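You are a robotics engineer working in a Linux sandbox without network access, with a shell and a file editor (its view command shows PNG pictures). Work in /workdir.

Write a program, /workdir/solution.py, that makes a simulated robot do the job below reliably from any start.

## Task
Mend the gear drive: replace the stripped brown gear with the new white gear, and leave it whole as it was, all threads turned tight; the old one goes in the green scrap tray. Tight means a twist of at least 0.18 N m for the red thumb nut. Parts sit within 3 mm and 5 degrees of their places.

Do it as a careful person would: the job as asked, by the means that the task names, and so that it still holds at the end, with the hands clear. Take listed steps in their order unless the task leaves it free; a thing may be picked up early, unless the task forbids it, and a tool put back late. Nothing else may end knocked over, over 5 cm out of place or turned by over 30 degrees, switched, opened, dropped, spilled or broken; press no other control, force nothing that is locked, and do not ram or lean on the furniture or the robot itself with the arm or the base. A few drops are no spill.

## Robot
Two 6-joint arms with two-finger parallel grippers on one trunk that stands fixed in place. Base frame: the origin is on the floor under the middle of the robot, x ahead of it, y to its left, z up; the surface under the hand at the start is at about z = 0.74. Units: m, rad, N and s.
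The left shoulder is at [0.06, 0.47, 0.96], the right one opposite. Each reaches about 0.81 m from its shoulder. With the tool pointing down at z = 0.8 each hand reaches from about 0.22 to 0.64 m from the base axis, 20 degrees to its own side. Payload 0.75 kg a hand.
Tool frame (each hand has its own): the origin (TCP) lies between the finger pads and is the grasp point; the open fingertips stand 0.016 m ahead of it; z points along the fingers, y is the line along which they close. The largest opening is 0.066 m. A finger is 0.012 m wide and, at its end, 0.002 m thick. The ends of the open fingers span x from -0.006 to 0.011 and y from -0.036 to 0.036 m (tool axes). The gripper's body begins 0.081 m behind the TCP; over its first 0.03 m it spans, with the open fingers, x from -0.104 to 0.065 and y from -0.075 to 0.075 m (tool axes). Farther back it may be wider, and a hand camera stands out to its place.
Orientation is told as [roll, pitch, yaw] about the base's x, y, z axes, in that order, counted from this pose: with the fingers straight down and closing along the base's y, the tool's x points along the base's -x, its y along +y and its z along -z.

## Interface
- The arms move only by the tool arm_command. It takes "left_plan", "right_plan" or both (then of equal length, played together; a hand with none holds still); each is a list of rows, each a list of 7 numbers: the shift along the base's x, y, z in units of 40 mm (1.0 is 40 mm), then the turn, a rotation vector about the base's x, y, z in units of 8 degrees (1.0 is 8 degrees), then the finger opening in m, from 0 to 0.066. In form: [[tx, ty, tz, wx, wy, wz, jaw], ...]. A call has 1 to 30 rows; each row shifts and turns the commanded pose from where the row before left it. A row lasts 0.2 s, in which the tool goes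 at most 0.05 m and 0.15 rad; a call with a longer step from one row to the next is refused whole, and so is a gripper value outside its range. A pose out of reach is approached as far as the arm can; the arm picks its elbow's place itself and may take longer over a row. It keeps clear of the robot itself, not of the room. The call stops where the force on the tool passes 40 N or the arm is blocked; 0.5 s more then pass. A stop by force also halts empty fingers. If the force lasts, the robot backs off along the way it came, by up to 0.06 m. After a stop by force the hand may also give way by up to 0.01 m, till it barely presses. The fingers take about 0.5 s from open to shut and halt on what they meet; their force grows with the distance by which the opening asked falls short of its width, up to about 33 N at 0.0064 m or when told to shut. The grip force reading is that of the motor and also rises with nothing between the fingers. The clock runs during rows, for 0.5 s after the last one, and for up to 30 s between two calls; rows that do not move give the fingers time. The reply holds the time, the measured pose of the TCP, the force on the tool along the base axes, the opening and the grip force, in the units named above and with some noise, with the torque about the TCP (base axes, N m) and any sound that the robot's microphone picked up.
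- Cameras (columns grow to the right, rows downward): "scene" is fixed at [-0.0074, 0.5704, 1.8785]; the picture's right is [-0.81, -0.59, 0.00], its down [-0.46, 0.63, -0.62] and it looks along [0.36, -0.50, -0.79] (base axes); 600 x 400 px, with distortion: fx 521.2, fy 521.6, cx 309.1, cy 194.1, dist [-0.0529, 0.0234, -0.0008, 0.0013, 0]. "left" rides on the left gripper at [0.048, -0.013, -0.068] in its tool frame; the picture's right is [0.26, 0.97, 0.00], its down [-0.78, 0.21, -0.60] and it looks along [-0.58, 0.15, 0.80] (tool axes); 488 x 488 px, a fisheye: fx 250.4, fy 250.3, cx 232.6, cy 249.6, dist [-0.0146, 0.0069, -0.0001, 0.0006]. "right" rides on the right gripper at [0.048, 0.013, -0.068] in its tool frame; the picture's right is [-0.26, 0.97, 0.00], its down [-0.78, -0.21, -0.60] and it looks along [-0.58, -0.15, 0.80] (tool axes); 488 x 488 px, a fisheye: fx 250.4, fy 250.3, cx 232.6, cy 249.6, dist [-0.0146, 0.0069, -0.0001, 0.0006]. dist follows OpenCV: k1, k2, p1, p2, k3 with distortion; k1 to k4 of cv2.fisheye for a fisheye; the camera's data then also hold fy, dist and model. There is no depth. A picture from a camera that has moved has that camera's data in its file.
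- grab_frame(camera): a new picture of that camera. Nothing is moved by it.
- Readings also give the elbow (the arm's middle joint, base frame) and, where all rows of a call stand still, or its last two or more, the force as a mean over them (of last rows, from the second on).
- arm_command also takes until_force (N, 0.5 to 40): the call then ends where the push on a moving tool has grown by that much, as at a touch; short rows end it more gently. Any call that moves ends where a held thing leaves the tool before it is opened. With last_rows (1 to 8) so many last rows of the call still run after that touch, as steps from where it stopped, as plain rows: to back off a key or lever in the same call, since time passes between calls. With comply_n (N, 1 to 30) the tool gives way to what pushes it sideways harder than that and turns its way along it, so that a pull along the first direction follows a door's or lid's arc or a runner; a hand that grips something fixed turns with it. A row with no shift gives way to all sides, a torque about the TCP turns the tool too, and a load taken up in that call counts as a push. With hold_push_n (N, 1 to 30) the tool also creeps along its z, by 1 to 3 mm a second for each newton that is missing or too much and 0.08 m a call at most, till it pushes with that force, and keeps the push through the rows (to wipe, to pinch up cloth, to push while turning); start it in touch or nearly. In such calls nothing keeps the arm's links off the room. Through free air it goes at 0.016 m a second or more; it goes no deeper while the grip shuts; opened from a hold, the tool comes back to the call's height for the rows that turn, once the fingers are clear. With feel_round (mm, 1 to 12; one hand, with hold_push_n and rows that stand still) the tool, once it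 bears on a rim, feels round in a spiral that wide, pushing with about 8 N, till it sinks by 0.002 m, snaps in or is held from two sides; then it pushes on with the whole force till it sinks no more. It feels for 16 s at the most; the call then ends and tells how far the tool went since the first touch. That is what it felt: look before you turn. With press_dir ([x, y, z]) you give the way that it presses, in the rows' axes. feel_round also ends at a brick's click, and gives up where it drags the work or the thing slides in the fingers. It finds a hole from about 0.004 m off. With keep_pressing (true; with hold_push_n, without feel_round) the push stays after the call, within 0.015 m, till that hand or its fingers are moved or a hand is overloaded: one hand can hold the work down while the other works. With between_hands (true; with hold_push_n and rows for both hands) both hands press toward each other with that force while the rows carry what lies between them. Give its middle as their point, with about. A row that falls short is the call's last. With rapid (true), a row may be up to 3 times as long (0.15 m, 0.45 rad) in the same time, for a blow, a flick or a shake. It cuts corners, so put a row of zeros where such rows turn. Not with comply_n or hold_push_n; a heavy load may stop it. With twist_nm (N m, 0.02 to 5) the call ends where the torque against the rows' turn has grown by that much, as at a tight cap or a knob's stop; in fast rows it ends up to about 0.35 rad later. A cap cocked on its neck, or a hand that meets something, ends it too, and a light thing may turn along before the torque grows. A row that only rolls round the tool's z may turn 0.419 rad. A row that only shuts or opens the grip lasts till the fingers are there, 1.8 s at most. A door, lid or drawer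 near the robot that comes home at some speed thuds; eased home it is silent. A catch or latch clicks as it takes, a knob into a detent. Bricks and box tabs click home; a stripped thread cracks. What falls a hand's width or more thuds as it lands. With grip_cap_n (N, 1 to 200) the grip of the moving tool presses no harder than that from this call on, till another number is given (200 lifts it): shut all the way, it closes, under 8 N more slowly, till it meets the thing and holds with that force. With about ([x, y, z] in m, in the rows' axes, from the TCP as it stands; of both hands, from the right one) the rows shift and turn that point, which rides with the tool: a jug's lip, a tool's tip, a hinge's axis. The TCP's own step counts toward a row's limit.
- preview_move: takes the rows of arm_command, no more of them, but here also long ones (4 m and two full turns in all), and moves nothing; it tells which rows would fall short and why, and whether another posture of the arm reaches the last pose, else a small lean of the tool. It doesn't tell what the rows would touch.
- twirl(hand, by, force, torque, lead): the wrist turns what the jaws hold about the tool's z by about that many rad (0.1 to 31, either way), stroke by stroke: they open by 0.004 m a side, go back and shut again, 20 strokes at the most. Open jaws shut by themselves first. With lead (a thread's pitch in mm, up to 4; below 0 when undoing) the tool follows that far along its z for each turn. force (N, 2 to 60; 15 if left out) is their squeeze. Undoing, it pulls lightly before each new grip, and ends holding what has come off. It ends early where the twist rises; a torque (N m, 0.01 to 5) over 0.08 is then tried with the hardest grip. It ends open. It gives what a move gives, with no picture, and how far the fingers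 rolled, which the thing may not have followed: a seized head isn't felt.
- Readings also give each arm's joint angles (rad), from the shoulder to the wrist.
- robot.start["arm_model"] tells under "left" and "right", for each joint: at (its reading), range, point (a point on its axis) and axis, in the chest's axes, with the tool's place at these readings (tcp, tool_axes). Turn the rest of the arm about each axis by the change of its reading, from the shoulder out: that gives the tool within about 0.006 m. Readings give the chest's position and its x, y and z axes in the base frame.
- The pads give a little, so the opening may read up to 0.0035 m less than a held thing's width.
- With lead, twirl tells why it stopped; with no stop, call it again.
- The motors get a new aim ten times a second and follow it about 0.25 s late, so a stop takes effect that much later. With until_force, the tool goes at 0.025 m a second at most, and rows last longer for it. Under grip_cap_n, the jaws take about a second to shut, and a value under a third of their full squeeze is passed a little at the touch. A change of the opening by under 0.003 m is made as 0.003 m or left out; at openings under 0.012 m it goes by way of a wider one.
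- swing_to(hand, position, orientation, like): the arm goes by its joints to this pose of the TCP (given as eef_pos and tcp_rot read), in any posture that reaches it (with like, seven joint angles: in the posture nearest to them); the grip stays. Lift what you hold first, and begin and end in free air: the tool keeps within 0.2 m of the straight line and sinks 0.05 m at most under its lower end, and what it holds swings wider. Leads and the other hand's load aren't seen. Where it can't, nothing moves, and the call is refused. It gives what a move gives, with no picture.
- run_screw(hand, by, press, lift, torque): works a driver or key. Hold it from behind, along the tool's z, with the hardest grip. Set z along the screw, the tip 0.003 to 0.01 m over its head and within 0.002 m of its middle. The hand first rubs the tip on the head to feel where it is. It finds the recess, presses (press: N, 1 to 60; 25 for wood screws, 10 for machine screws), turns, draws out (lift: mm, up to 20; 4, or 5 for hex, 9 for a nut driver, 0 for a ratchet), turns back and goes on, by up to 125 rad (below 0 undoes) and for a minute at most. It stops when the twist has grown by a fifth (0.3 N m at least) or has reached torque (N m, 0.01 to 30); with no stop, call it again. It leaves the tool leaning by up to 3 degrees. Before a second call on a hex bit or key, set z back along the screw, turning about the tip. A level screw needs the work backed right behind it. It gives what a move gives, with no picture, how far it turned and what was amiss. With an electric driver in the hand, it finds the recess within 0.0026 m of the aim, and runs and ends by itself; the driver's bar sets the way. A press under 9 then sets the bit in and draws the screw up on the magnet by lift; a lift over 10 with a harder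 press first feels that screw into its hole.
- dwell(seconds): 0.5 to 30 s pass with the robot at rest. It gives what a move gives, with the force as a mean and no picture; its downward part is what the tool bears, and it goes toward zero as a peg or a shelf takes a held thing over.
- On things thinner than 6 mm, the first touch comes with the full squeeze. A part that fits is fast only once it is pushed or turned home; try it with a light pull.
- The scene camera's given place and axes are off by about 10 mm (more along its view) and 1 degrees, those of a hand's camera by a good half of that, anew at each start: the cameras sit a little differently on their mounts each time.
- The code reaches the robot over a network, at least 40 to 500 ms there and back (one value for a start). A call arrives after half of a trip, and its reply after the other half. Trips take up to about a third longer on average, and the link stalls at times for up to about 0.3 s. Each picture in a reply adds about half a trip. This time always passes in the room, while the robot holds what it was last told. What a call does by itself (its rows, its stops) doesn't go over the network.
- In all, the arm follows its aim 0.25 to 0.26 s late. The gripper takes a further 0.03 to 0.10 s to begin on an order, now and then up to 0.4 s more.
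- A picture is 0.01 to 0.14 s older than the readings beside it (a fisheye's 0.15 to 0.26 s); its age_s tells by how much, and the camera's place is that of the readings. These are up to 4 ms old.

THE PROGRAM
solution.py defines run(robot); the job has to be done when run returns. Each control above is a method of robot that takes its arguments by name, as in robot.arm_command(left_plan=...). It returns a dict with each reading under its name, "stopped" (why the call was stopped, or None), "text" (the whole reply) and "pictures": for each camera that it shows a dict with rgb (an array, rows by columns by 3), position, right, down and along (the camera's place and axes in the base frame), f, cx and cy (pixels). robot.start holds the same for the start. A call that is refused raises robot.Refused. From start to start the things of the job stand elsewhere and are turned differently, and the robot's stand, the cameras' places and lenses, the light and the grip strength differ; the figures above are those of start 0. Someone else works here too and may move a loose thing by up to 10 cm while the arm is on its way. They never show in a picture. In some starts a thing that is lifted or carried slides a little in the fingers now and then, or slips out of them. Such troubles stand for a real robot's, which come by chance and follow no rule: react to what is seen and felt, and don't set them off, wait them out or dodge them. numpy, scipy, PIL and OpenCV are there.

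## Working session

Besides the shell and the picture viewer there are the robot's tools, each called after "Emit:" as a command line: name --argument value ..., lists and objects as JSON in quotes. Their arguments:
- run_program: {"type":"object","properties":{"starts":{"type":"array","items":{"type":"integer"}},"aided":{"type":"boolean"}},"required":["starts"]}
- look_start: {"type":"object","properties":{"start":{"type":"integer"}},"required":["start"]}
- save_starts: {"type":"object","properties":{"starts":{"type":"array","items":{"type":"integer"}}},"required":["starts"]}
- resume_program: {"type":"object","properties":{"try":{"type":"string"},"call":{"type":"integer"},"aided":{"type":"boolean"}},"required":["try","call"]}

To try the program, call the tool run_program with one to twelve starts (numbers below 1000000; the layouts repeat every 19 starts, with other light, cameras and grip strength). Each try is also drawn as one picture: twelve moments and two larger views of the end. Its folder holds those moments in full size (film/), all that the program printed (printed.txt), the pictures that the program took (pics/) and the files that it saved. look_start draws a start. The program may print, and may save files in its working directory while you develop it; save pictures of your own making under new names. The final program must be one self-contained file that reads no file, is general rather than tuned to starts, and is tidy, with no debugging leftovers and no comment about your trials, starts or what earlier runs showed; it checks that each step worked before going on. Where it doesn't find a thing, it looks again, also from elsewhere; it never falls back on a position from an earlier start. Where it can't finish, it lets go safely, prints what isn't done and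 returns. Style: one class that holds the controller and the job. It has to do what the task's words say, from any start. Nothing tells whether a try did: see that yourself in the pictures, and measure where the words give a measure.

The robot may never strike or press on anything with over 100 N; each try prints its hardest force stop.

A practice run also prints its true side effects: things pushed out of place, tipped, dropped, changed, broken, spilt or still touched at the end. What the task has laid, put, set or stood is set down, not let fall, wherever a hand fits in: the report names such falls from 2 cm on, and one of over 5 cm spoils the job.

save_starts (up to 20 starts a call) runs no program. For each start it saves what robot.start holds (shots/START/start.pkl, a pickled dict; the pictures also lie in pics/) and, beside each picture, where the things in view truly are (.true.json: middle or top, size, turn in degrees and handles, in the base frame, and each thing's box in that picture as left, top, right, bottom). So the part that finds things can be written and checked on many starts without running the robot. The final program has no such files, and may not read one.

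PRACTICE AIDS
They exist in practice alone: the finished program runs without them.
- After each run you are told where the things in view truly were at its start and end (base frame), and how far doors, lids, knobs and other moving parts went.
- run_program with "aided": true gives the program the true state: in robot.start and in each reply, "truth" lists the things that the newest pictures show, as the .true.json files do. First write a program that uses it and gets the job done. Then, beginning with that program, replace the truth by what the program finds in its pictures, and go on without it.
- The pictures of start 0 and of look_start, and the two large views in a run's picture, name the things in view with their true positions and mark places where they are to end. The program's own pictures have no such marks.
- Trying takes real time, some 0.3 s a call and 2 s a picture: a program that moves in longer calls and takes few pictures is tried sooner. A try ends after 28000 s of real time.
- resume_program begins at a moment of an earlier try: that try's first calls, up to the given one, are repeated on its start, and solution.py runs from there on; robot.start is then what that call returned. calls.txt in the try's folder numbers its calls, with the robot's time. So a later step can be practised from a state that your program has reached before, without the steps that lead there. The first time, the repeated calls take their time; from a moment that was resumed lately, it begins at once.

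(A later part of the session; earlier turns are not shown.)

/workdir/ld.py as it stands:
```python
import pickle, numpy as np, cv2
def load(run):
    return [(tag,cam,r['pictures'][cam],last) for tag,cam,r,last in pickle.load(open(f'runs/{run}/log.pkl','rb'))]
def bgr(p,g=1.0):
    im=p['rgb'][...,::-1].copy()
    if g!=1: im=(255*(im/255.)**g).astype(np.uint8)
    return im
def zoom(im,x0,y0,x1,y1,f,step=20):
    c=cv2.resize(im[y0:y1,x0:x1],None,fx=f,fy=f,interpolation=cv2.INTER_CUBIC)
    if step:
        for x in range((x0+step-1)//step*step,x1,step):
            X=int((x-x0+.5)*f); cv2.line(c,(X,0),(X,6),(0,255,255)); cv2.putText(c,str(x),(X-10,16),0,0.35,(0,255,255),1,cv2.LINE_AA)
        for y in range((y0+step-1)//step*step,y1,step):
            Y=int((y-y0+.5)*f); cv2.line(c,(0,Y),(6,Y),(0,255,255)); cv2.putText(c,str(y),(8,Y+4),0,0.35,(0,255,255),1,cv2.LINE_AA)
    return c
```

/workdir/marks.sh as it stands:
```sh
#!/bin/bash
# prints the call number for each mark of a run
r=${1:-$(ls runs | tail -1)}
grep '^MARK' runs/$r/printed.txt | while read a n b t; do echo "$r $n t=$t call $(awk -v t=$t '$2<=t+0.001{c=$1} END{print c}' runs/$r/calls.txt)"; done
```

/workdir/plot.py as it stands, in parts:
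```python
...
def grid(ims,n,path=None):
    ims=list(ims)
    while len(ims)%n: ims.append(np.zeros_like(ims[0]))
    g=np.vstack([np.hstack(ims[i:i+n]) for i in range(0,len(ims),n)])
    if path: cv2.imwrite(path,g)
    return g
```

Emit:
resume_program --try "008_start4" --call 122 --aided true

```text
start 4: the program ran to its end; ended at 291 s after 48 calls; force stops 0; side effects: none; picture: runs/009_start4/film.png
truly, at the start (base frame, m): new white gear middle [0.293, -0.083, 0.756], turned -46.0 degrees; black output gear middle [0.424, -0.109, 0.787], turned -90.0 degrees; blue bridge middle [0.424, -0.09, 0.791], turned -90.0 degrees; red thumb nut middle [0.424, -0.109, 0.821], turned -90.0 degrees; stripped brown gear middle [0.424, -0.071, 0.786], turned -90.0 degrees; scrap tray top [0.603, -0.028, 0.744], turned -112.0 degrees; base servo middle [0.469, -0.35, 0.763], turned -90.0 degrees; red magnet coil middle [0.469, -0.245, 0.766], turned 90.0 degrees; shoulder servo middle [0.569, -0.3, 0.766], turned -90.0 degrees; brass thumb nut middle [0.449, -0.455, 0.748], turned 90.0 degrees; grey turntable middle [0.569, -0.385, 0.75], turned -90.0 degrees; brass thumb nut middle [0.449, -0.52, 0.748], turned 90.0 degrees; dark grey sock middle [0.502, 0.205, 0.744], its own corners (two of the hem, then the upper outer ends) [[0.363, 0.25, 0.745], [0.491, 0.14, 0.745], [0.654, 0.204, 0.746], [0.63, 0.256, 0.747]], the middle of its top edge [0.474, 0.212, 0.741], 100% lying open; green scrap tray middle [0.603, -0.028, 0.752], turned -112.0 degrees; dark grey sock middle [0.502, 0.315, 0.744], its own corners (two of the hem, then the upper outer ends) [[0.363, 0.36, 0.745], [0.491, 0.25, 0.745], [0.654, 0.314, 0.746], [0.63,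 0.366, 0.747]], the middle of its top edge [0.474, 0.322, 0.741], 100% lying open; yellow link middle [0.449, -0.666, 0.758], turned -90.0 degrees
truly, at the end (base frame, m): new white gear middle [0.293, -0.083, 0.756], turned -46.0 degrees; black output gear middle [0.424, -0.109, 0.787], turned -90.0 degrees; blue bridge middle [0.292, -0.251, 0.761], turned -90.0 degrees; red thumb nut middle [0.362, -0.269, 0.748], turned -71.0 degrees; stripped brown gear middle [0.424, -0.071, 0.786], turned -90.0 degrees; scrap tray top [0.603, -0.028, 0.744], turned -112.0 degrees; red magnet coil middle [0.469, -0.245, 0.766], turned 90.0 degrees; green scrap tray middle [0.603, -0.028, 0.752], turned -112.0 degrees; shoulder servo middle [0.569, -0.3, 0.766], turned -90.0 degrees; base servo middle [0.469, -0.35, 0.763], turned -90.0 degrees; dark grey sock middle [0.502, 0.205, 0.744], its own corners (two of the hem, then the upper outer ends) [[0.363, 0.25, 0.745], [0.491, 0.14, 0.745], [0.654, 0.204, 0.746], [0.63, 0.256, 0.747]], the middle of its top edge [0.474, 0.212, 0.741], 100% lying open; grey turntable middle [0.569, -0.385, 0.75], turned -90.0 degrees; dark grey sock middle [0.502, 0.315, 0.744], its own corners (two of the hem, then the upper outer ends) [[0.363, 0.36, 0.745], [0.491, 0.25, 0.745], [0.654, 0.314, 0.746], [0.63, 0.366, 0.747]], the middle of its top edge [0.474, 0.322, 0.741], 100% lying open; purple screen cloth middle [0.461, 0.526, 0.74], its own corners [[0.338, 0.652, 0.741], [0.334, 0.413, 0.742], [0.575, 0.406, 0.741], [0.58, 0.644, 0.741]], 100% lying open; gear drive leaflet middle [0.81, -0.104, 0.873], turned -88.0 degrees
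over t 240.0 [ -59.5 -177.3   -3.3] err [-0.7  0.2 -7.2  0.2 -0.  -0.1] F [-4.3, -4.5, 1.9] Mz 0.07 g 0.0241 32.9 
   said: ["stopped in row 4 (right hand): the force on the tool changed by as much as was asked; the commanded pose now lies on the row's line, as far along as the tool got"]
down t 241.5 [ -59.4 -176.5   -9.9] err [-0.8 -0.6 -0.6  0.1  0.1 -0.1] F [0.8, 0.9, 1.8] Mz 0.02 g 0.0241 33.4 stopped in row 4 (right hand): the force on the tool changed by as much as was asked; the commanded pose now lies on the row's line, as far along as the tool got
open t 242.5 [ -59.1 -177.    -9.9] err [-1.1 -0.1 -0.6  0.3  0.2 -0.3] F [0.7, 0.0, -0.2] Mz 0.05 g 0.0452 0.0 
   T red thumb nut [0.362, -0.269, 0.748] -71.0 0
  fit 9 drive n=187 share=0.87 [-0.3 -0.3  0.4  0.1 -0.4 -0.2]
bridge t 258.9 [ 1.2  5.7 43.9] err [-1.  -2.  -0.5 -0.4  0.3 -0.2] F [3.5, 2.5, -0.3] Mz -0.05 g 0.0452 0.1 
shut t 259.9 [-0.6  5.9 43.6] err [ 0.8 -2.1 -0.2 -0.2  0.1 -0.5] F [-0.3, 0.0, 0.3] Mz -0.16 g 0.0296 33.1 
lift t 261.5 [-1.   5.  53.3] err [ 1.2 -1.3 -9.8  0.  -0.1 -0.3] F [1.6, 4.2, -7.6] Mz -0.01 g 0.0296 32.4 
   T blue bridge [0.424, -0.091, 0.801] -90.0 0
lift t 263.3 [ 0.4  2.6 67.6] err [ -0.2   1.2 -24.2  -0.1  -0.1   0. ] F [2.6, 3.4, -6.2] Mz 0.05 g 0.0296 33.3 
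   T blue bridge [0.425, -0.093, 0.815] -90.0 0
lift t 264.9 [ 0.5  1.1 79.7] err [ -0.4   2.7 -36.3   0.3   0.1   0.2] F [0.7, -0.8, -5.1] Mz 0.02 g 0.0296 33.3 
   T blue bridge [0.425, -0.095, 0.828] -90.0 1
over t 272.4 [-132.2 -154.9   21.1] err [-0.7 -0.4 -7.7 -0.1  0.   0. ] F [-2.7, -3.9, 0.9] Mz 0.07 g 0.0296 33.2 
   said: ["stopped in row 4 (right hand): the force on the tool changed by as much as was asked; the commanded pose now lies on the row's line, as far along as the tool got"]
down t 273.9 [-132.5 -154.8   14.5] err [-0.4 -0.4 -1.  -0.1  0.1  0.1] F [-1.0, -0.8, -0.5] Mz 0.02 g 0.0296 33.4 stopped in row 4 (right hand): the force on the tool changed by as much as was asked; the commanded pose now lies on the row's line, as far along as the tool got
open t 274.9 [-133.  -154.4   14.5] err [ 0.1 -0.8 -1.1 -0.2  0.   0.1] F [0.0, 1.4, 0.2] Mz -0.07 g 0.0496 0.0 
   T blue bridge [0.292, -0.251, 0.761] -90.0 0
  fit 10 drive n=108 share=0.80 [ 0.1 -0.2  1.2 -0.1  0.  -0.1]
  fit 11 drive n=73 share=0.86 [0.2 0.3 0.4 0.4 0.2 0.1]
  fit 12 drive n=91 share=0.96 [-0.   0.3 -0.5 -0.   0.1 -0. ]
  fit 13 drive n=111 share=0.96 [-0.3  0.3 -0.5 -0.   0.2 -0. ]
MARK open t 290.9
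```

```bash
cd /workdir; ./marks.sh; r=$(ls runs | tail -1); cat > sheet.py <<'EOF'
import sys,pickle,cv2,numpy as np
from plot import grid
from ld import bgr,zoom
# sheet.py run idx,idx,... [x0,y0,x1,y1] [zoom] [cols] [gamma]
V=pickle.load(open(f'runs/{sys.argv[1]}/views.pkl','rb')); print(len(V),'views')
ix=[int(i) for i in sys.argv[2].split(',')] if sys.argv[2]!='all' else range(len(V))
b=[int(i) for i in sys.argv[3].split(',')] if len(sys.argv)>3 else [40,0,440,360]
f=float(sys.argv[4]) if len(sys.argv)>4 else 1; n=int(sys.argv[5]) if len(sys.argv)>5 else 4; g=float(sys.argv[6]) if len(sys.argv)>6 else 0.8
ims=[]
for i in ix:
    im=zoom(bgr(V[i][0],g),*b,f,step=20 if f>=2 else 0); cv2.putText(im,str(i),(25,35),0,0.7,(255,0,255),2); ims.append(im)
grid(ims,n,'v/a.png')
EOF
python3 sheet.py $r all
```

```text
009_start4 open t=290.9 call 170
11 views
```

View /workdir/v/a.png

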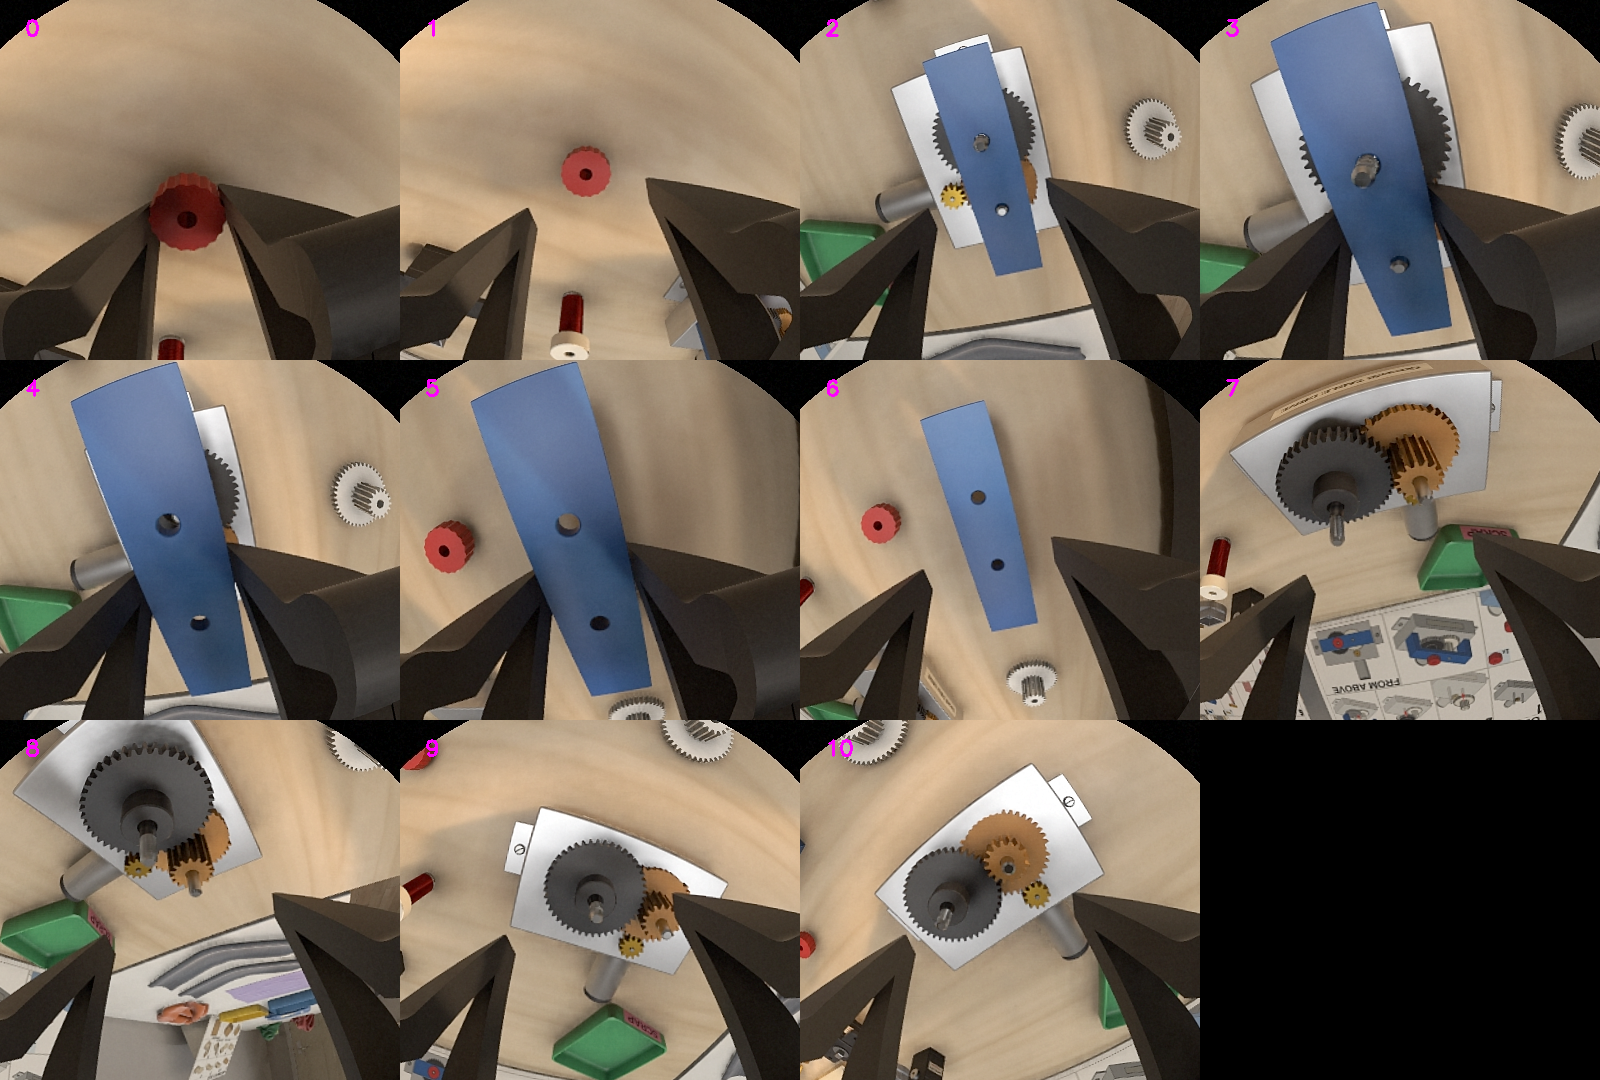

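```bash
cd /workdir && cat core.py
```

```text
"""Mends the gear drive: swaps the stripped brown gear for the new white one."""
import cv2
import numpy as np
from scipy.spatial import ConvexHull
from scipy.spatial.transform import Rotation

# ---------------------------------------------------------------- geometry


def turn(vector):
    return cv2.Rodrigues(np.asarray(vector, float))[0]


def turn_vector(matrix):
    return Rotation.from_matrix(matrix).as_rotvec()


def frame(position=(0, 0, 0), rotation=np.eye(3)):
    pose = np.eye(4)
    pose[:3, :3], pose[:3, 3] = rotation, position
    return pose


def upright(x, y, z, yaw=0.0):
    return frame((x, y, z), turn((0, 0, yaw)))


def inverse(pose):
    return frame(-pose[:3, :3].T @ pose[:3, 3], pose[:3, :3].T)


def apply(pose, points):
    return np.asarray(points) @ pose[:3, :3].T + pose[:3, 3]


def shifted(pose, shift):
    return frame(pose[:3, 3] + shift, pose[:3, :3])


def nudge(twist):
    return frame(twist[:3], turn(twist[3:]))


def twist_of(pose):
    return np.r_[pose[:3, 3], turn_vector(pose[:3, :3])]


def difference(goal, pose):
    """Shift and turn, in the outer frame's axes, that take pose to goal."""
    return np.r_[goal[:3, 3] - pose[:3, 3], turn_vector(goal[:3, :3] @ pose[:3, :3].T)]


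def moved(pose, step):
    return frame(pose[:3, 3] + step[:3], turn(step[3:]) @ pose[:3, :3])


def line(start, end, count):
    """Edge samples: rows of a point and the edge's direction there."""
    start, along = np.array(start, float), np.subtract(end, start)
    share = (np.arange(count)[:, None] + 0.5) / count
    return np.c_[start + share * along, np.tile(along / np.linalg.norm(along), (count, 1))]


def rectangle(x0, x1, y0, y1, z, across, along):
    corners = [(x0, y0, z), (x1, y0, z), (x1, y1, z), (x0, y1, z)]
    return np.vstack([line(corners[i], corners[(i + 1) % 4], along if i % 2 else across) for i in range(4)])


def circle(radius, z, count, x=0.0, y=0.0):
    angle = np.arange(count) * 2 * np.pi / count
    cos, sin, zero = np.cos(angle), np.sin(angle), np.zeros(count)
    return np.c_[x + radius * cos, y + radius * sin, z + zero, -sin, cos, zero]


def box(x0, x1, y0, y1, z0, z1):
    """A convex solid, as the planes that bound it."""
    return np.c_[np.vstack([np.eye(3), -np.eye(3)]), [-x1, -y1, -z1, x0, y0, z0]]


def drum(radius, z0, z1, x=0.0, y=0.0):
    outward = circle(1, 0, 24)[:, :3]
    return np.vstack([np.c_[outward, -radius - outward[:, :2] @ [x, y]], [0, 0, 1, -z1], [0, 0, -1, z0]])


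def behind(solid, eye, points, margin):
    """Which points the solid, grown by margin, hides from the eye."""
    at_point = points @ solid[:, :3].T + solid[:, 3] - margin
    at_eye = solid[:, :3] @ eye + solid[:, 3] - margin
    crossing = at_point / (at_point - at_eye + 1e-12)
    enters = np.where(at_point > 0, np.where(at_eye > 0, 2, crossing), 0).max(1)
    leaves = np.where((at_eye > 0) & (at_point <= 0), crossing, 1).min(1)
    return enters < leaves


def sample(image, pixels):
    pixels = pixels.astype(np.float32)
    return cv2.remap(image, pixels[..., 0], pixels[..., 1], cv2.INTER_LINEAR, borderMode=cv2.BORDER_REPLICATE)


# ---------------------------------------------------------------- the robot
HANDS = ("left", "right")
JOINTS = [0, 1, 3, 4, 5, 6]
DOWN = np.diag([-1.0, 1.0, -1.0])
OPEN = 0.066
JOINT_PLAY = np.array([0.0045, 0.0135, 0.008, 0.003, 0.002, 0.004])
JOINT_SAG = np.array([0.0, -0.022, -0.009, 0.0, 0.0, 0.0])
JOINT_DOUBT = np.array([0.025, 0.012, 0.015, 0.06, 0.035, 0.06])
MOUNT_DOUBT = np.array([0.005, 0.004, 0.006, 0.007, 0.007, 0.007])
VIEW_NOISE = np.diag(np.array([0.0003] * 3 + [0.002] * 3) ** 2)
FINGER_EDGES = np.vstack([line((-0.0013, -0.0001, 0.015), (0.0095, 0.0, 0.0152), 7)[1:-1],
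                          line((-0.0247, 0.0063, -0.05), (-0.0013, -0.0001, 0.015), 24)[:-1],
                          line((0.0086, 0.0024, 0.0141), (0.0155, 0.0169, -0.02), 18)])
FINGER_BODY = ConvexHull([(0.0097, 0, 0.0152), (-0.0013, 0, 0.015), (0.0097, 0.002, 0.0152),
                          (-0.0247, 0.0063, -0.05), (0.0155, 0.018, -0.02), (0.02, 0.03, -0.04),
                          (0.029, 0.006, -0.045), (0.029, 0.04, -0.045), (-0.03, 0.04, -0.07),
                          (-0.03, 0.01, -0.08), (0.02, 0.04, -0.08)]).equations

# ---------------------------------------------------------------- the things
TABLE_Z = 0.74
BASE_HEIGHT = 0.03
SHAFT_Y = 0.0187
SEATS = {"nut": (0, -SHAFT_Y, 0.0437), "bridge": (0, 0, 0), "black": (0, -SHAFT_Y, 0),
         "brown": (0, SHAFT_Y, 0), "white": (0, SHAFT_Y, 0)}
EDGES = {
    "base": np.vstack([rectangle(-0.035, 0.0483, -0.0648, 0.0648, 0, 18, 28)] + [
        line(a, b, n) for s in (1, -1) for a, b, n in (
            ((-0.0195, s * 0.065, -0.0267), (-0.0195, s * 0.0845, -0.0267), 4),
            ((0.0192, s * 0.065, -0.0267), (0.0192, s * 0.0845, -0.0267), 4),
            ((-0.0195, s * 0.0845, -0.0267), (0.0192, s * 0.0845, -0.0267), 7))]),
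    "bridge": np.vstack([rectangle(-0.0149, 0.0149, -0.064, 0.064, 0.0437, 7, 28),
                         circle(0.0035, 0.0437, 10, y=SHAFT_Y), circle(0.0035, 0.0437, 10, y=-SHAFT_Y)]
                        + [line((x, -0.0525, 0.0367), (x, 0.0525, 0.0367), 20) for x in (-0.0149, 0.0149)]
                        + [line((x, s * y, 0), (x, s * y, z), 6) for x in (-0.0149, 0.0149) for s in (1, -1)
                           for y, z in ((0.064, 0.0437), (0.0525, 0.0367))]
                        + [rectangle(-0.0149, 0.0149, s * 0.0525, s * 0.064, 0, 5, 2) for s in (1, -1)]),
    "nut": np.vstack([circle(0.0126, 0.0163, 30), circle(0.0032, 0.0163, 12), circle(0.0126, 0.004, 30)]),
}
CLUSTER = [drum(0.0245, 0, 0.008), drum(0.009, 0, 0.033)]
SOLIDS = {
    "base": [box(-0.035, 0.0483, -0.0648, 0.0648, -0.03, 0), drum(0.003, 0, 0.046, y=SHAFT_Y),
             drum(0.003, 0, 0.056, y=-SHAFT_Y)],
    "bridge": [box(-0.0149, 0.0149, -0.064, 0.064, 0.0367, 0.0437), box(-0.0149, 0.0149, -0.064, -0.0525, 0, 0.0437),
               box(-0.0149, 0.0149, 0.0525, 0.064, 0, 0.0437)],
    "nut": [drum(0.0126, 0.004, 0.0163)],
    "black": [drum(0.029, 0.009, 0.018), drum(0.009, 0, 0.035)],
    "brown": CLUSTER, "white": CLUSTER,
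}


class Unfinished(Exception):
    """A step of the job could not be done."""


class GearMender:
    def __init__(self, robot):
        self.robot = robot
        self.reply = robot.start
        self.arm = {hand: self.arm_model(hand) for hand in HANDS}
        self.jaw = {hand: OPEN for hand in HANDS}
        self.lag = {hand: np.zeros(6) for hand in HANDS}
        self.told_mount = {hand: inverse(self.read_pose(hand)) @ self.told_camera(robot.start["pictures"][hand])
                           for hand in HANDS}
        # Unknowns: for each hand six joint offsets and six mount errors, then the drive's x, y, z and yaw.
        self.prior = np.r_[np.zeros(26), TABLE_Z + BASE_HEIGHT, 0.0]
        self.prior_weight = np.diag(np.r_[JOINT_DOUBT, MOUNT_DOUBT, JOINT_DOUBT, MOUNT_DOUBT, 0.03, 0.03, 0.002, 0.2] ** -2.0)
        self.state = self.prior.copy()
        self.covariance = np.linalg.inv(self.prior_weight)
        self.sightings = []
        self.seated = {"nut", "bridge", "black", "brown"}
        self.loose = {}
        self.held = {hand: None for hand in HANDS}

    # ------------------------------------------------------------ kinematics
    def arm_model(self, hand):
        model, chest = self.reply["arm_model"][hand], np.array(self.reply["chest position"])
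        axes = np.array(model["axis"])[JOINTS]
        tool = Rotation.from_matrix(np.array(model["tool_axes"]).T).as_matrix()
        return {"at": np.array(model["at"])[JOINTS], "points": np.array(model["point"])[JOINTS] + chest,
                "axes": axes / np.linalg.norm(axes, axis=1)[:, None], "range": np.array(model["range"])[JOINTS],
                "tool": frame(model["tcp"] + chest, tool)}

    def forward(self, hand, joints):
        """The tool's pose at these joint angles, and its Jacobian."""
        arm, pose, axes, points = self.arm[hand], np.eye(4), [], []
        for axis, point, angle in zip(arm["axes"], arm["points"], joints - arm["at"]):
            axes.append(pose[:3, :3] @ axis)
            points.append(apply(pose, point))
            rotation = turn(axis * angle)
            pose = pose @ frame(point - rotation @ point, rotation)
        pose = pose @ arm["tool"]
        return pose, np.vstack([np.cross(axes, pose[:3, 3] - points).T, np.transpose(axes)])

    def solve(self, hand, goal, joints):
        """Joint angles near the given ones for this pose, and how far they miss it."""
        low, high = self.arm[hand]["range"].T
        for _ in range(30):
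            pose, jacobian = self.forward(hand, joints)
            error = difference(goal, pose)
            if np.abs(error).max() < 1e-6:
                break
            step = np.linalg.solve(jacobian.T @ jacobian + 1e-6 * np.eye(6), jacobian.T @ error)
            joints = np.clip(joints + step * min(1, 0.4 / np.abs(step).max()), low, high)
        return joints, np.abs(error).max()

    def read_pose(self, hand):
        rotation = Rotation.from_euler("xyz", self.reply[hand + "_tcp_rot"]).as_matrix()
        return frame(self.reply[hand + "_eef_pos"], rotation @ DOWN)

    def read_joints(self, hand, pose=None):
        rough = np.array(self.reply[hand + "_joint angles"])[JOINTS]
        return self.solve(hand, self.read_pose(hand) if pose is None else pose, rough)[0]

    def offsets(self, hand):
        return self.state[12 * HANDS.index(hand):][:6]

    def mount(self, hand):
        return moved(self.told_mount[hand], self.state[12 * HANDS.index(hand) + 6:][:6])

    def tool(self, hand, joints=None):
        """Where the tool truly is."""
        return self.forward(hand, (self.read_joints(hand) if joints is None else joints) + self.offsets(hand))[0]

    def drive(self):
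        return upright(*self.state[24:])

    def seat(self, part):
        return self.drive() @ frame(SEATS[part])

    # ------------------------------------------------------------ motion
    def call(self, control, **arguments):
        self.reply = getattr(self.robot, control)(**arguments)
        return self.reply

    def play(self, hand, steps, rest=0, **options):
        plan = [[*(step[:3] / 0.04).tolist(), *(np.degrees(step[3:]) / 8).tolist(), float(self.jaw[hand])]
                for step in list(steps) + [np.zeros(6)] * rest]
        return self.call("arm_command", **{hand + "_plan": plan}, **options)

    def follow(self, hand, path, rest=2, **options):
        """Takes the tool through these poses, a row for each, with each joint's aim led by its friction play."""
        joints, offsets, lag = self.read_joints(hand), self.offsets(hand), self.lag[hand]
        aim, rows = self.forward(hand, joints + JOINT_SAG + lag)[0], []
        for pose in path:
            following = self.solve(hand, pose, joints + offsets)[0] - offsets
            change = following - joints
            lag = lag + np.clip(np.abs(change) / 0.0012, 0, 1) ** 2 * (np.sign(change) * JOINT_PLAY - lag)
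            joints, before = following, aim
            aim = self.forward(hand, joints + JOINT_SAG + lag)[0]
            rows.append(difference(aim, before))
        stopped = self.play(hand, rows, rest, **options)["stopped"]
        left_over = np.clip(joints + lag - self.read_joints(hand), -JOINT_PLAY, JOINT_PLAY)
        self.lag[hand] = np.zeros(6) if stopped else left_over
        return stopped

    def move(self, hand, goal, stride=0.025, gain=1.0, **options):
        start = self.tool(hand)
        way = gain * difference(goal, start)
        count = int(min(28, 1 + max(np.linalg.norm(way[:3]) / stride, np.linalg.norm(way[3:]) / 0.12)))
        return self.follow(hand, [moved(start, way * (index + 1) / count) for index in range(count)], **options)

    def settle(self, hand, goal, near=0.0005, tries=8):
        """Moves to the goal and corrects till the tool is that near it."""
        for attempt in range(tries):
            error = difference(goal, self.tool(hand))
            if max(np.linalg.norm(error[:2]), abs(error[2]) / 2, np.linalg.norm(error[3:]) * 0.05) < near:
                return True
            self.move(hand, goal, gain=1.0 if attempt < 2 else 0.8)
        return False

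    def set_jaw(self, hand, opening, **options):
        self.jaw[hand] = opening
        self.play(hand, [], 1, **options)
        return self.reply[hand + "_grip_width"]

    # ------------------------------------------------------------ pictures
    @staticmethod
    def told_camera(picture):
        axes = np.c_[picture["right"], picture["down"], picture["along"]]
        return frame(picture["position"], Rotation.from_matrix(axes).as_matrix())

    def look(self, hand):
        return self.view_of(hand, self.robot.grab_frame(camera=hand)["pictures"][hand])

    def view_of(self, hand, picture):
        pose = self.told_camera(picture) @ inverse(self.told_mount[hand])
        return dict(picture, hand=hand, joints=self.read_joints(hand, pose), jaw=self.reply[hand + "_grip_width"],
                    image=cv2.GaussianBlur(picture["rgb"].astype(np.float32), (0, 0), 0.6))

    def camera(self, view):
        return self.tool(view["hand"], view["joints"]) @ self.mount(view["hand"])

    @staticmethod
    def project(view, points):
        """Pixels of points given in a hand camera's frame."""
        radius = np.hypot(points[..., 0], points[..., 1]) + 1e-12
        angle = np.arctan2(radius, points[..., 2])
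        scale = angle * np.polyval([*view["dist"][::-1], 1], angle ** 2) / radius
        return points[..., :2] * scale[..., None] * [view["f"], view["fy"]] + [view["cx"], view["cy"]]

    def things(self, view):
        """The pose of each known thing at the moment of a view."""
        poses = {"base": self.drive(), **{part: self.seat(part) for part in self.seated}, **self.loose}
        if self.held[view["hand"]]:
            part, grip = self.held[view["hand"]]
            poses[part] = self.tool(view["hand"], view["joints"]) @ grip
        return poses

    def visible(self, view, points, things):
        """Which points (camera frame) lie in the picture and behind neither a finger nor a thing."""
        pixels = self.project(view, points)
        height, width = view["image"].shape[:2]
        seen = (pixels > 6).all(1) & (pixels < [width - 7, height - 7]).all(1)
        seen &= np.arctan2(np.hypot(*points[:, :2].T), points[:, 2]) < 1.05
        mount = self.mount(view["hand"])
        for side in (1, -1):
            to_finger = frame((0, -view["jaw"] / 2, 0), np.diag([1, side, 1])) @ mount
            seen &= ~behind(FINGER_BODY, to_finger[:3, 3], apply(to_finger, points), 0.001)
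        for name, pose in things.items():
            to_thing = inverse(pose)
            for solid in SOLIDS.get(name, ()):
                seen &= ~behind(solid, to_thing[:3, 3], apply(to_thing, points), -0.0004)
        return seen

    def linearise(self, view, pose, edges):
        """Pixels and normals of edge samples, and how a twist of the pose moves them along the normals."""
        points = apply(pose, edges[:, :3])
        pixels = self.project(view, points)
        slope = np.stack([self.project(view, points + 1e-5 * axis) - pixels for axis in pose[:3, :3].T], -1) / 1e-5
        tangent = np.einsum("nij,nj->ni", slope, edges[:, 3:6])
        normal = tangent[:, ::-1] * [-1, 1] / (np.linalg.norm(tangent, axis=1)[:, None] + 1e-9)
        push = np.einsum("ni,nij->nj", normal, slope)
        return pixels, normal, np.c_[push, np.cross(edges[:, :3], push)]

    @staticmethod
    def edge_peaks(image, pixels, normal, reach):
        """Offsets along the normals, and the strength of the edge that peaks at each (0 for none)."""
        offsets = np.arange(-reach - 1, reach + 1.01, 0.5)
        grid = pixels[:, None] + offsets[None, :, None] * normal[:, None]
        tangent = (normal[:, ::-1] * [1, -1])[:, None]
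        profile = sum(sample(image, grid + side * tangent) for side in (-1.2, 0, 1.2)) / 3
        profile = profile.reshape(*grid.shape[:2], -1)
        slope = np.linalg.norm(profile[:, 2:] - profile[:, :-2], axis=2)
        before, here, after = slope[:, :-2], slope[:, 1:-1], slope[:, 2:]
        peak = (here >= before) & (here > after)
        shift = 0.25 * (before - after) / np.minimum(before - 2 * here + after, -1e-6)
        return offsets[2:-2] + peak * shift, peak * here ** 2 / (here ** 2 + 64)

    def fit(self, view, pose, doubt, edges, starts=1, image=None):
        """Fits edge samples to the picture, from a pose (camera frame) with this covariance.

        Gives the pose, the share of samples that lie on an edge, and the fit's normal equations."""
        image = view["image"] if image is None else image
        weight = np.linalg.inv(doubt)
        pixels, normal, slope = self.linearise(view, pose, edges)
        spread = np.sqrt(np.einsum("ni,ij,nj->n", slope, doubt, slope).mean())
        twists = np.zeros((1, 6))
        if starts > 1:
            reach = min(40, int(3 * spread) + 3)
            offsets, strength = self.edge_peaks(image, pixels, normal, reach)
            grid = np.arange(-reach, reach + 0.1, 0.5)
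            width = max(1.0, spread / 4)
            field = (strength[:, None] * np.exp(-0.5 * ((grid[:, None] - offsets[:, None]) / width) ** 2)).max(2)
            random = np.random.default_rng(0).multivariate_normal(np.zeros(6), 1.5 * doubt, 3000)
            cells = np.clip(np.rint(2 * (random @ slope.T + reach)).astype(int), 0, len(grid) - 1)
            merit = field[np.arange(len(edges)), cells].sum(1)
            twists = np.vstack([twists, random[np.argsort(-merit)[:starts - 1]]])
            spread = spread / 2
        best = None
        for twist in twists:
            for width in np.geomspace(np.clip(spread, 1.2, 8), 0.8, 7):
                pixels, normal, slope = self.linearise(view, pose @ nudge(twist), edges)
                offsets, strength = self.edge_peaks(image, pixels, normal, int(2.5 * width) + 1)
                match = strength * np.exp(-0.5 * (offsets / width) ** 2)
                pick = np.arange(len(edges)), match.argmax(1)
                trust = strength[pick] / (1 + (offsets[pick] / width) ** 2) ** 2 / max(width, 1.0) ** 2
                matrix, vector = slope.T @ (trust[:, None] * slope), slope.T @ (trust * offsets[pick])
                step = np.linalg.solve(matrix + weight, vector - weight @ twist)
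                twist, vector = twist + step, vector - matrix @ step
            merit = match[pick].sum() - 0.25 * twist @ weight @ twist
            if best is None or merit > best[0]:
                best = merit, pose @ nudge(twist), match[pick].mean(), matrix, vector
        return best[1:]

    # ------------------------------------------------------------ calibration
    def calibrate_mount(self, view):
        """Finds the camera's place on its gripper from the outlines of the open fingers."""
        hand = view["hand"]
        finger = FINGER_EDGES + [0, view["jaw"] / 2, 0, 0, 0, 0]
        edges = np.vstack([finger, finger * [1, -1, 1, -1, 1, -1]])
        to_camera = inverse(self.told_mount[hand])
        shade = np.log(cv2.GaussianBlur(view["image"].mean(2), (0, 0), 1.5) + 10)
        normal, shift = self.linearise(view, to_camera, edges)[1], np.zeros(3)
        for step, count in ((0.002, 8), (0.0005, 4)):
            shifts = shift + step * np.stack(np.meshgrid(*[np.arange(-count, count + 1)] * 3), -1).reshape(-1, 3)
            pixels = self.project(view, apply(to_camera, edges[None, :, :3] + shifts[:, None]))
            contrast = sample(shade, pixels - 3 * normal) - sample(shade, pixels + 3 * normal)
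            shift = shifts[np.clip(contrast, -0.8, 0.8).mean(1).argmax()]
        doubt = np.diag(np.array([0.002] * 3 + [0.008] * 3) ** 2)
        pose, share, matrix, vector = self.fit(view, to_camera @ frame(shift), doubt, edges)
        if share > 0.6:
            self.add_sighting(view, "fingers", pose, matrix, vector)
        return share

    def predict(self, hand, joints, what):
        """The pose of the drive or the fingers in the camera, and its slope by the unknowns."""
        first, slope = 12 * HANDS.index(hand), np.zeros((6, len(self.state)))
        tool, jacobian = self.forward(hand, joints + self.offsets(hand))
        camera = tool @ self.mount(hand)
        thing = self.drive() if what == "drive" else tool

        def carried(motion, origin):
            spin = motion[3:].T
            return np.vstack([motion[:3] + np.cross(spin, thing[:3, 3] - origin).T, spin.T])

        slope[:, first + 6:first + 12] = -carried(np.kron(np.eye(2), tool[:3, :3]), camera[:3, 3])
        if what == "drive":
            slope[:, first:first + 6] = -carried(jacobian, tool[:3, 3])
            slope[[0, 1, 2, 5], [24, 25, 26, 27]] = 1
        return inverse(camera) @ thing, np.kron(np.eye(2), thing[:3, :3].T) @ slope

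    def add_sighting(self, view, what, pose, matrix, vector):
        """Adds a fitted pose to the evidence, and solves for all unknowns again."""
        soften = np.linalg.inv(np.eye(6) + matrix @ VIEW_NOISE)
        self.sightings.append((view["hand"], view["joints"], what, pose, soften @ matrix, soften @ vector))
        for _ in range(3 if len(self.sightings) < 8 else 1):
            total, pull = self.prior_weight.copy(), self.prior_weight @ (self.prior - self.state)
            for hand, joints, kind, seen, weight, lean in self.sightings:
                expected, slope = self.predict(hand, joints, kind)
                total += slope.T @ weight @ slope
                pull += slope.T @ (lean - weight @ twist_of(inverse(seen) @ expected))
            self.covariance = np.linalg.inv(total)
            self.state = self.state + self.covariance @ pull

    def sight_drive(self, view, starts=6):
        """Fits the drive in a view and, where that holds, learns from it."""
        pose, slope = self.predict(view["hand"], view["joints"], "drive")
        doubt = slope @ self.covariance @ slope.T + 4 * VIEW_NOISE
        edges = np.vstack([EDGES["base"]] + [EDGES[part] + [*SEATS[part], 0, 0, 0]
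                                             for part in sorted(self.seated) if part in EDGES])
        to_drive, poses, found = inverse(self.drive()), self.things(view), pose
        for attempt in range(2):
            things = {name: found @ to_drive @ place for name, place in poses.items()}
            shown = edges[self.visible(view, apply(found, edges[:, :3]), things)]
            if len(shown) < 25:
                return 0.0
            found, share, matrix, vector = self.fit(view, found, doubt, shown, 1 if attempt else starts)
        self.note("drive", view, found, shown, share, pose)
        if share > 0.5:
            self.add_sighting(view, "drive", found, matrix, vector)
        return share

    def note(self, *a):
        pass

    @staticmethod
    def pointing(yaw, lean=0.0):
        """The tool's axes when it faces along yaw and its fingers lean forward by that much."""
        return turn((0, 0, yaw)) @ turn((0, -lean, 0)) @ DOWN
```

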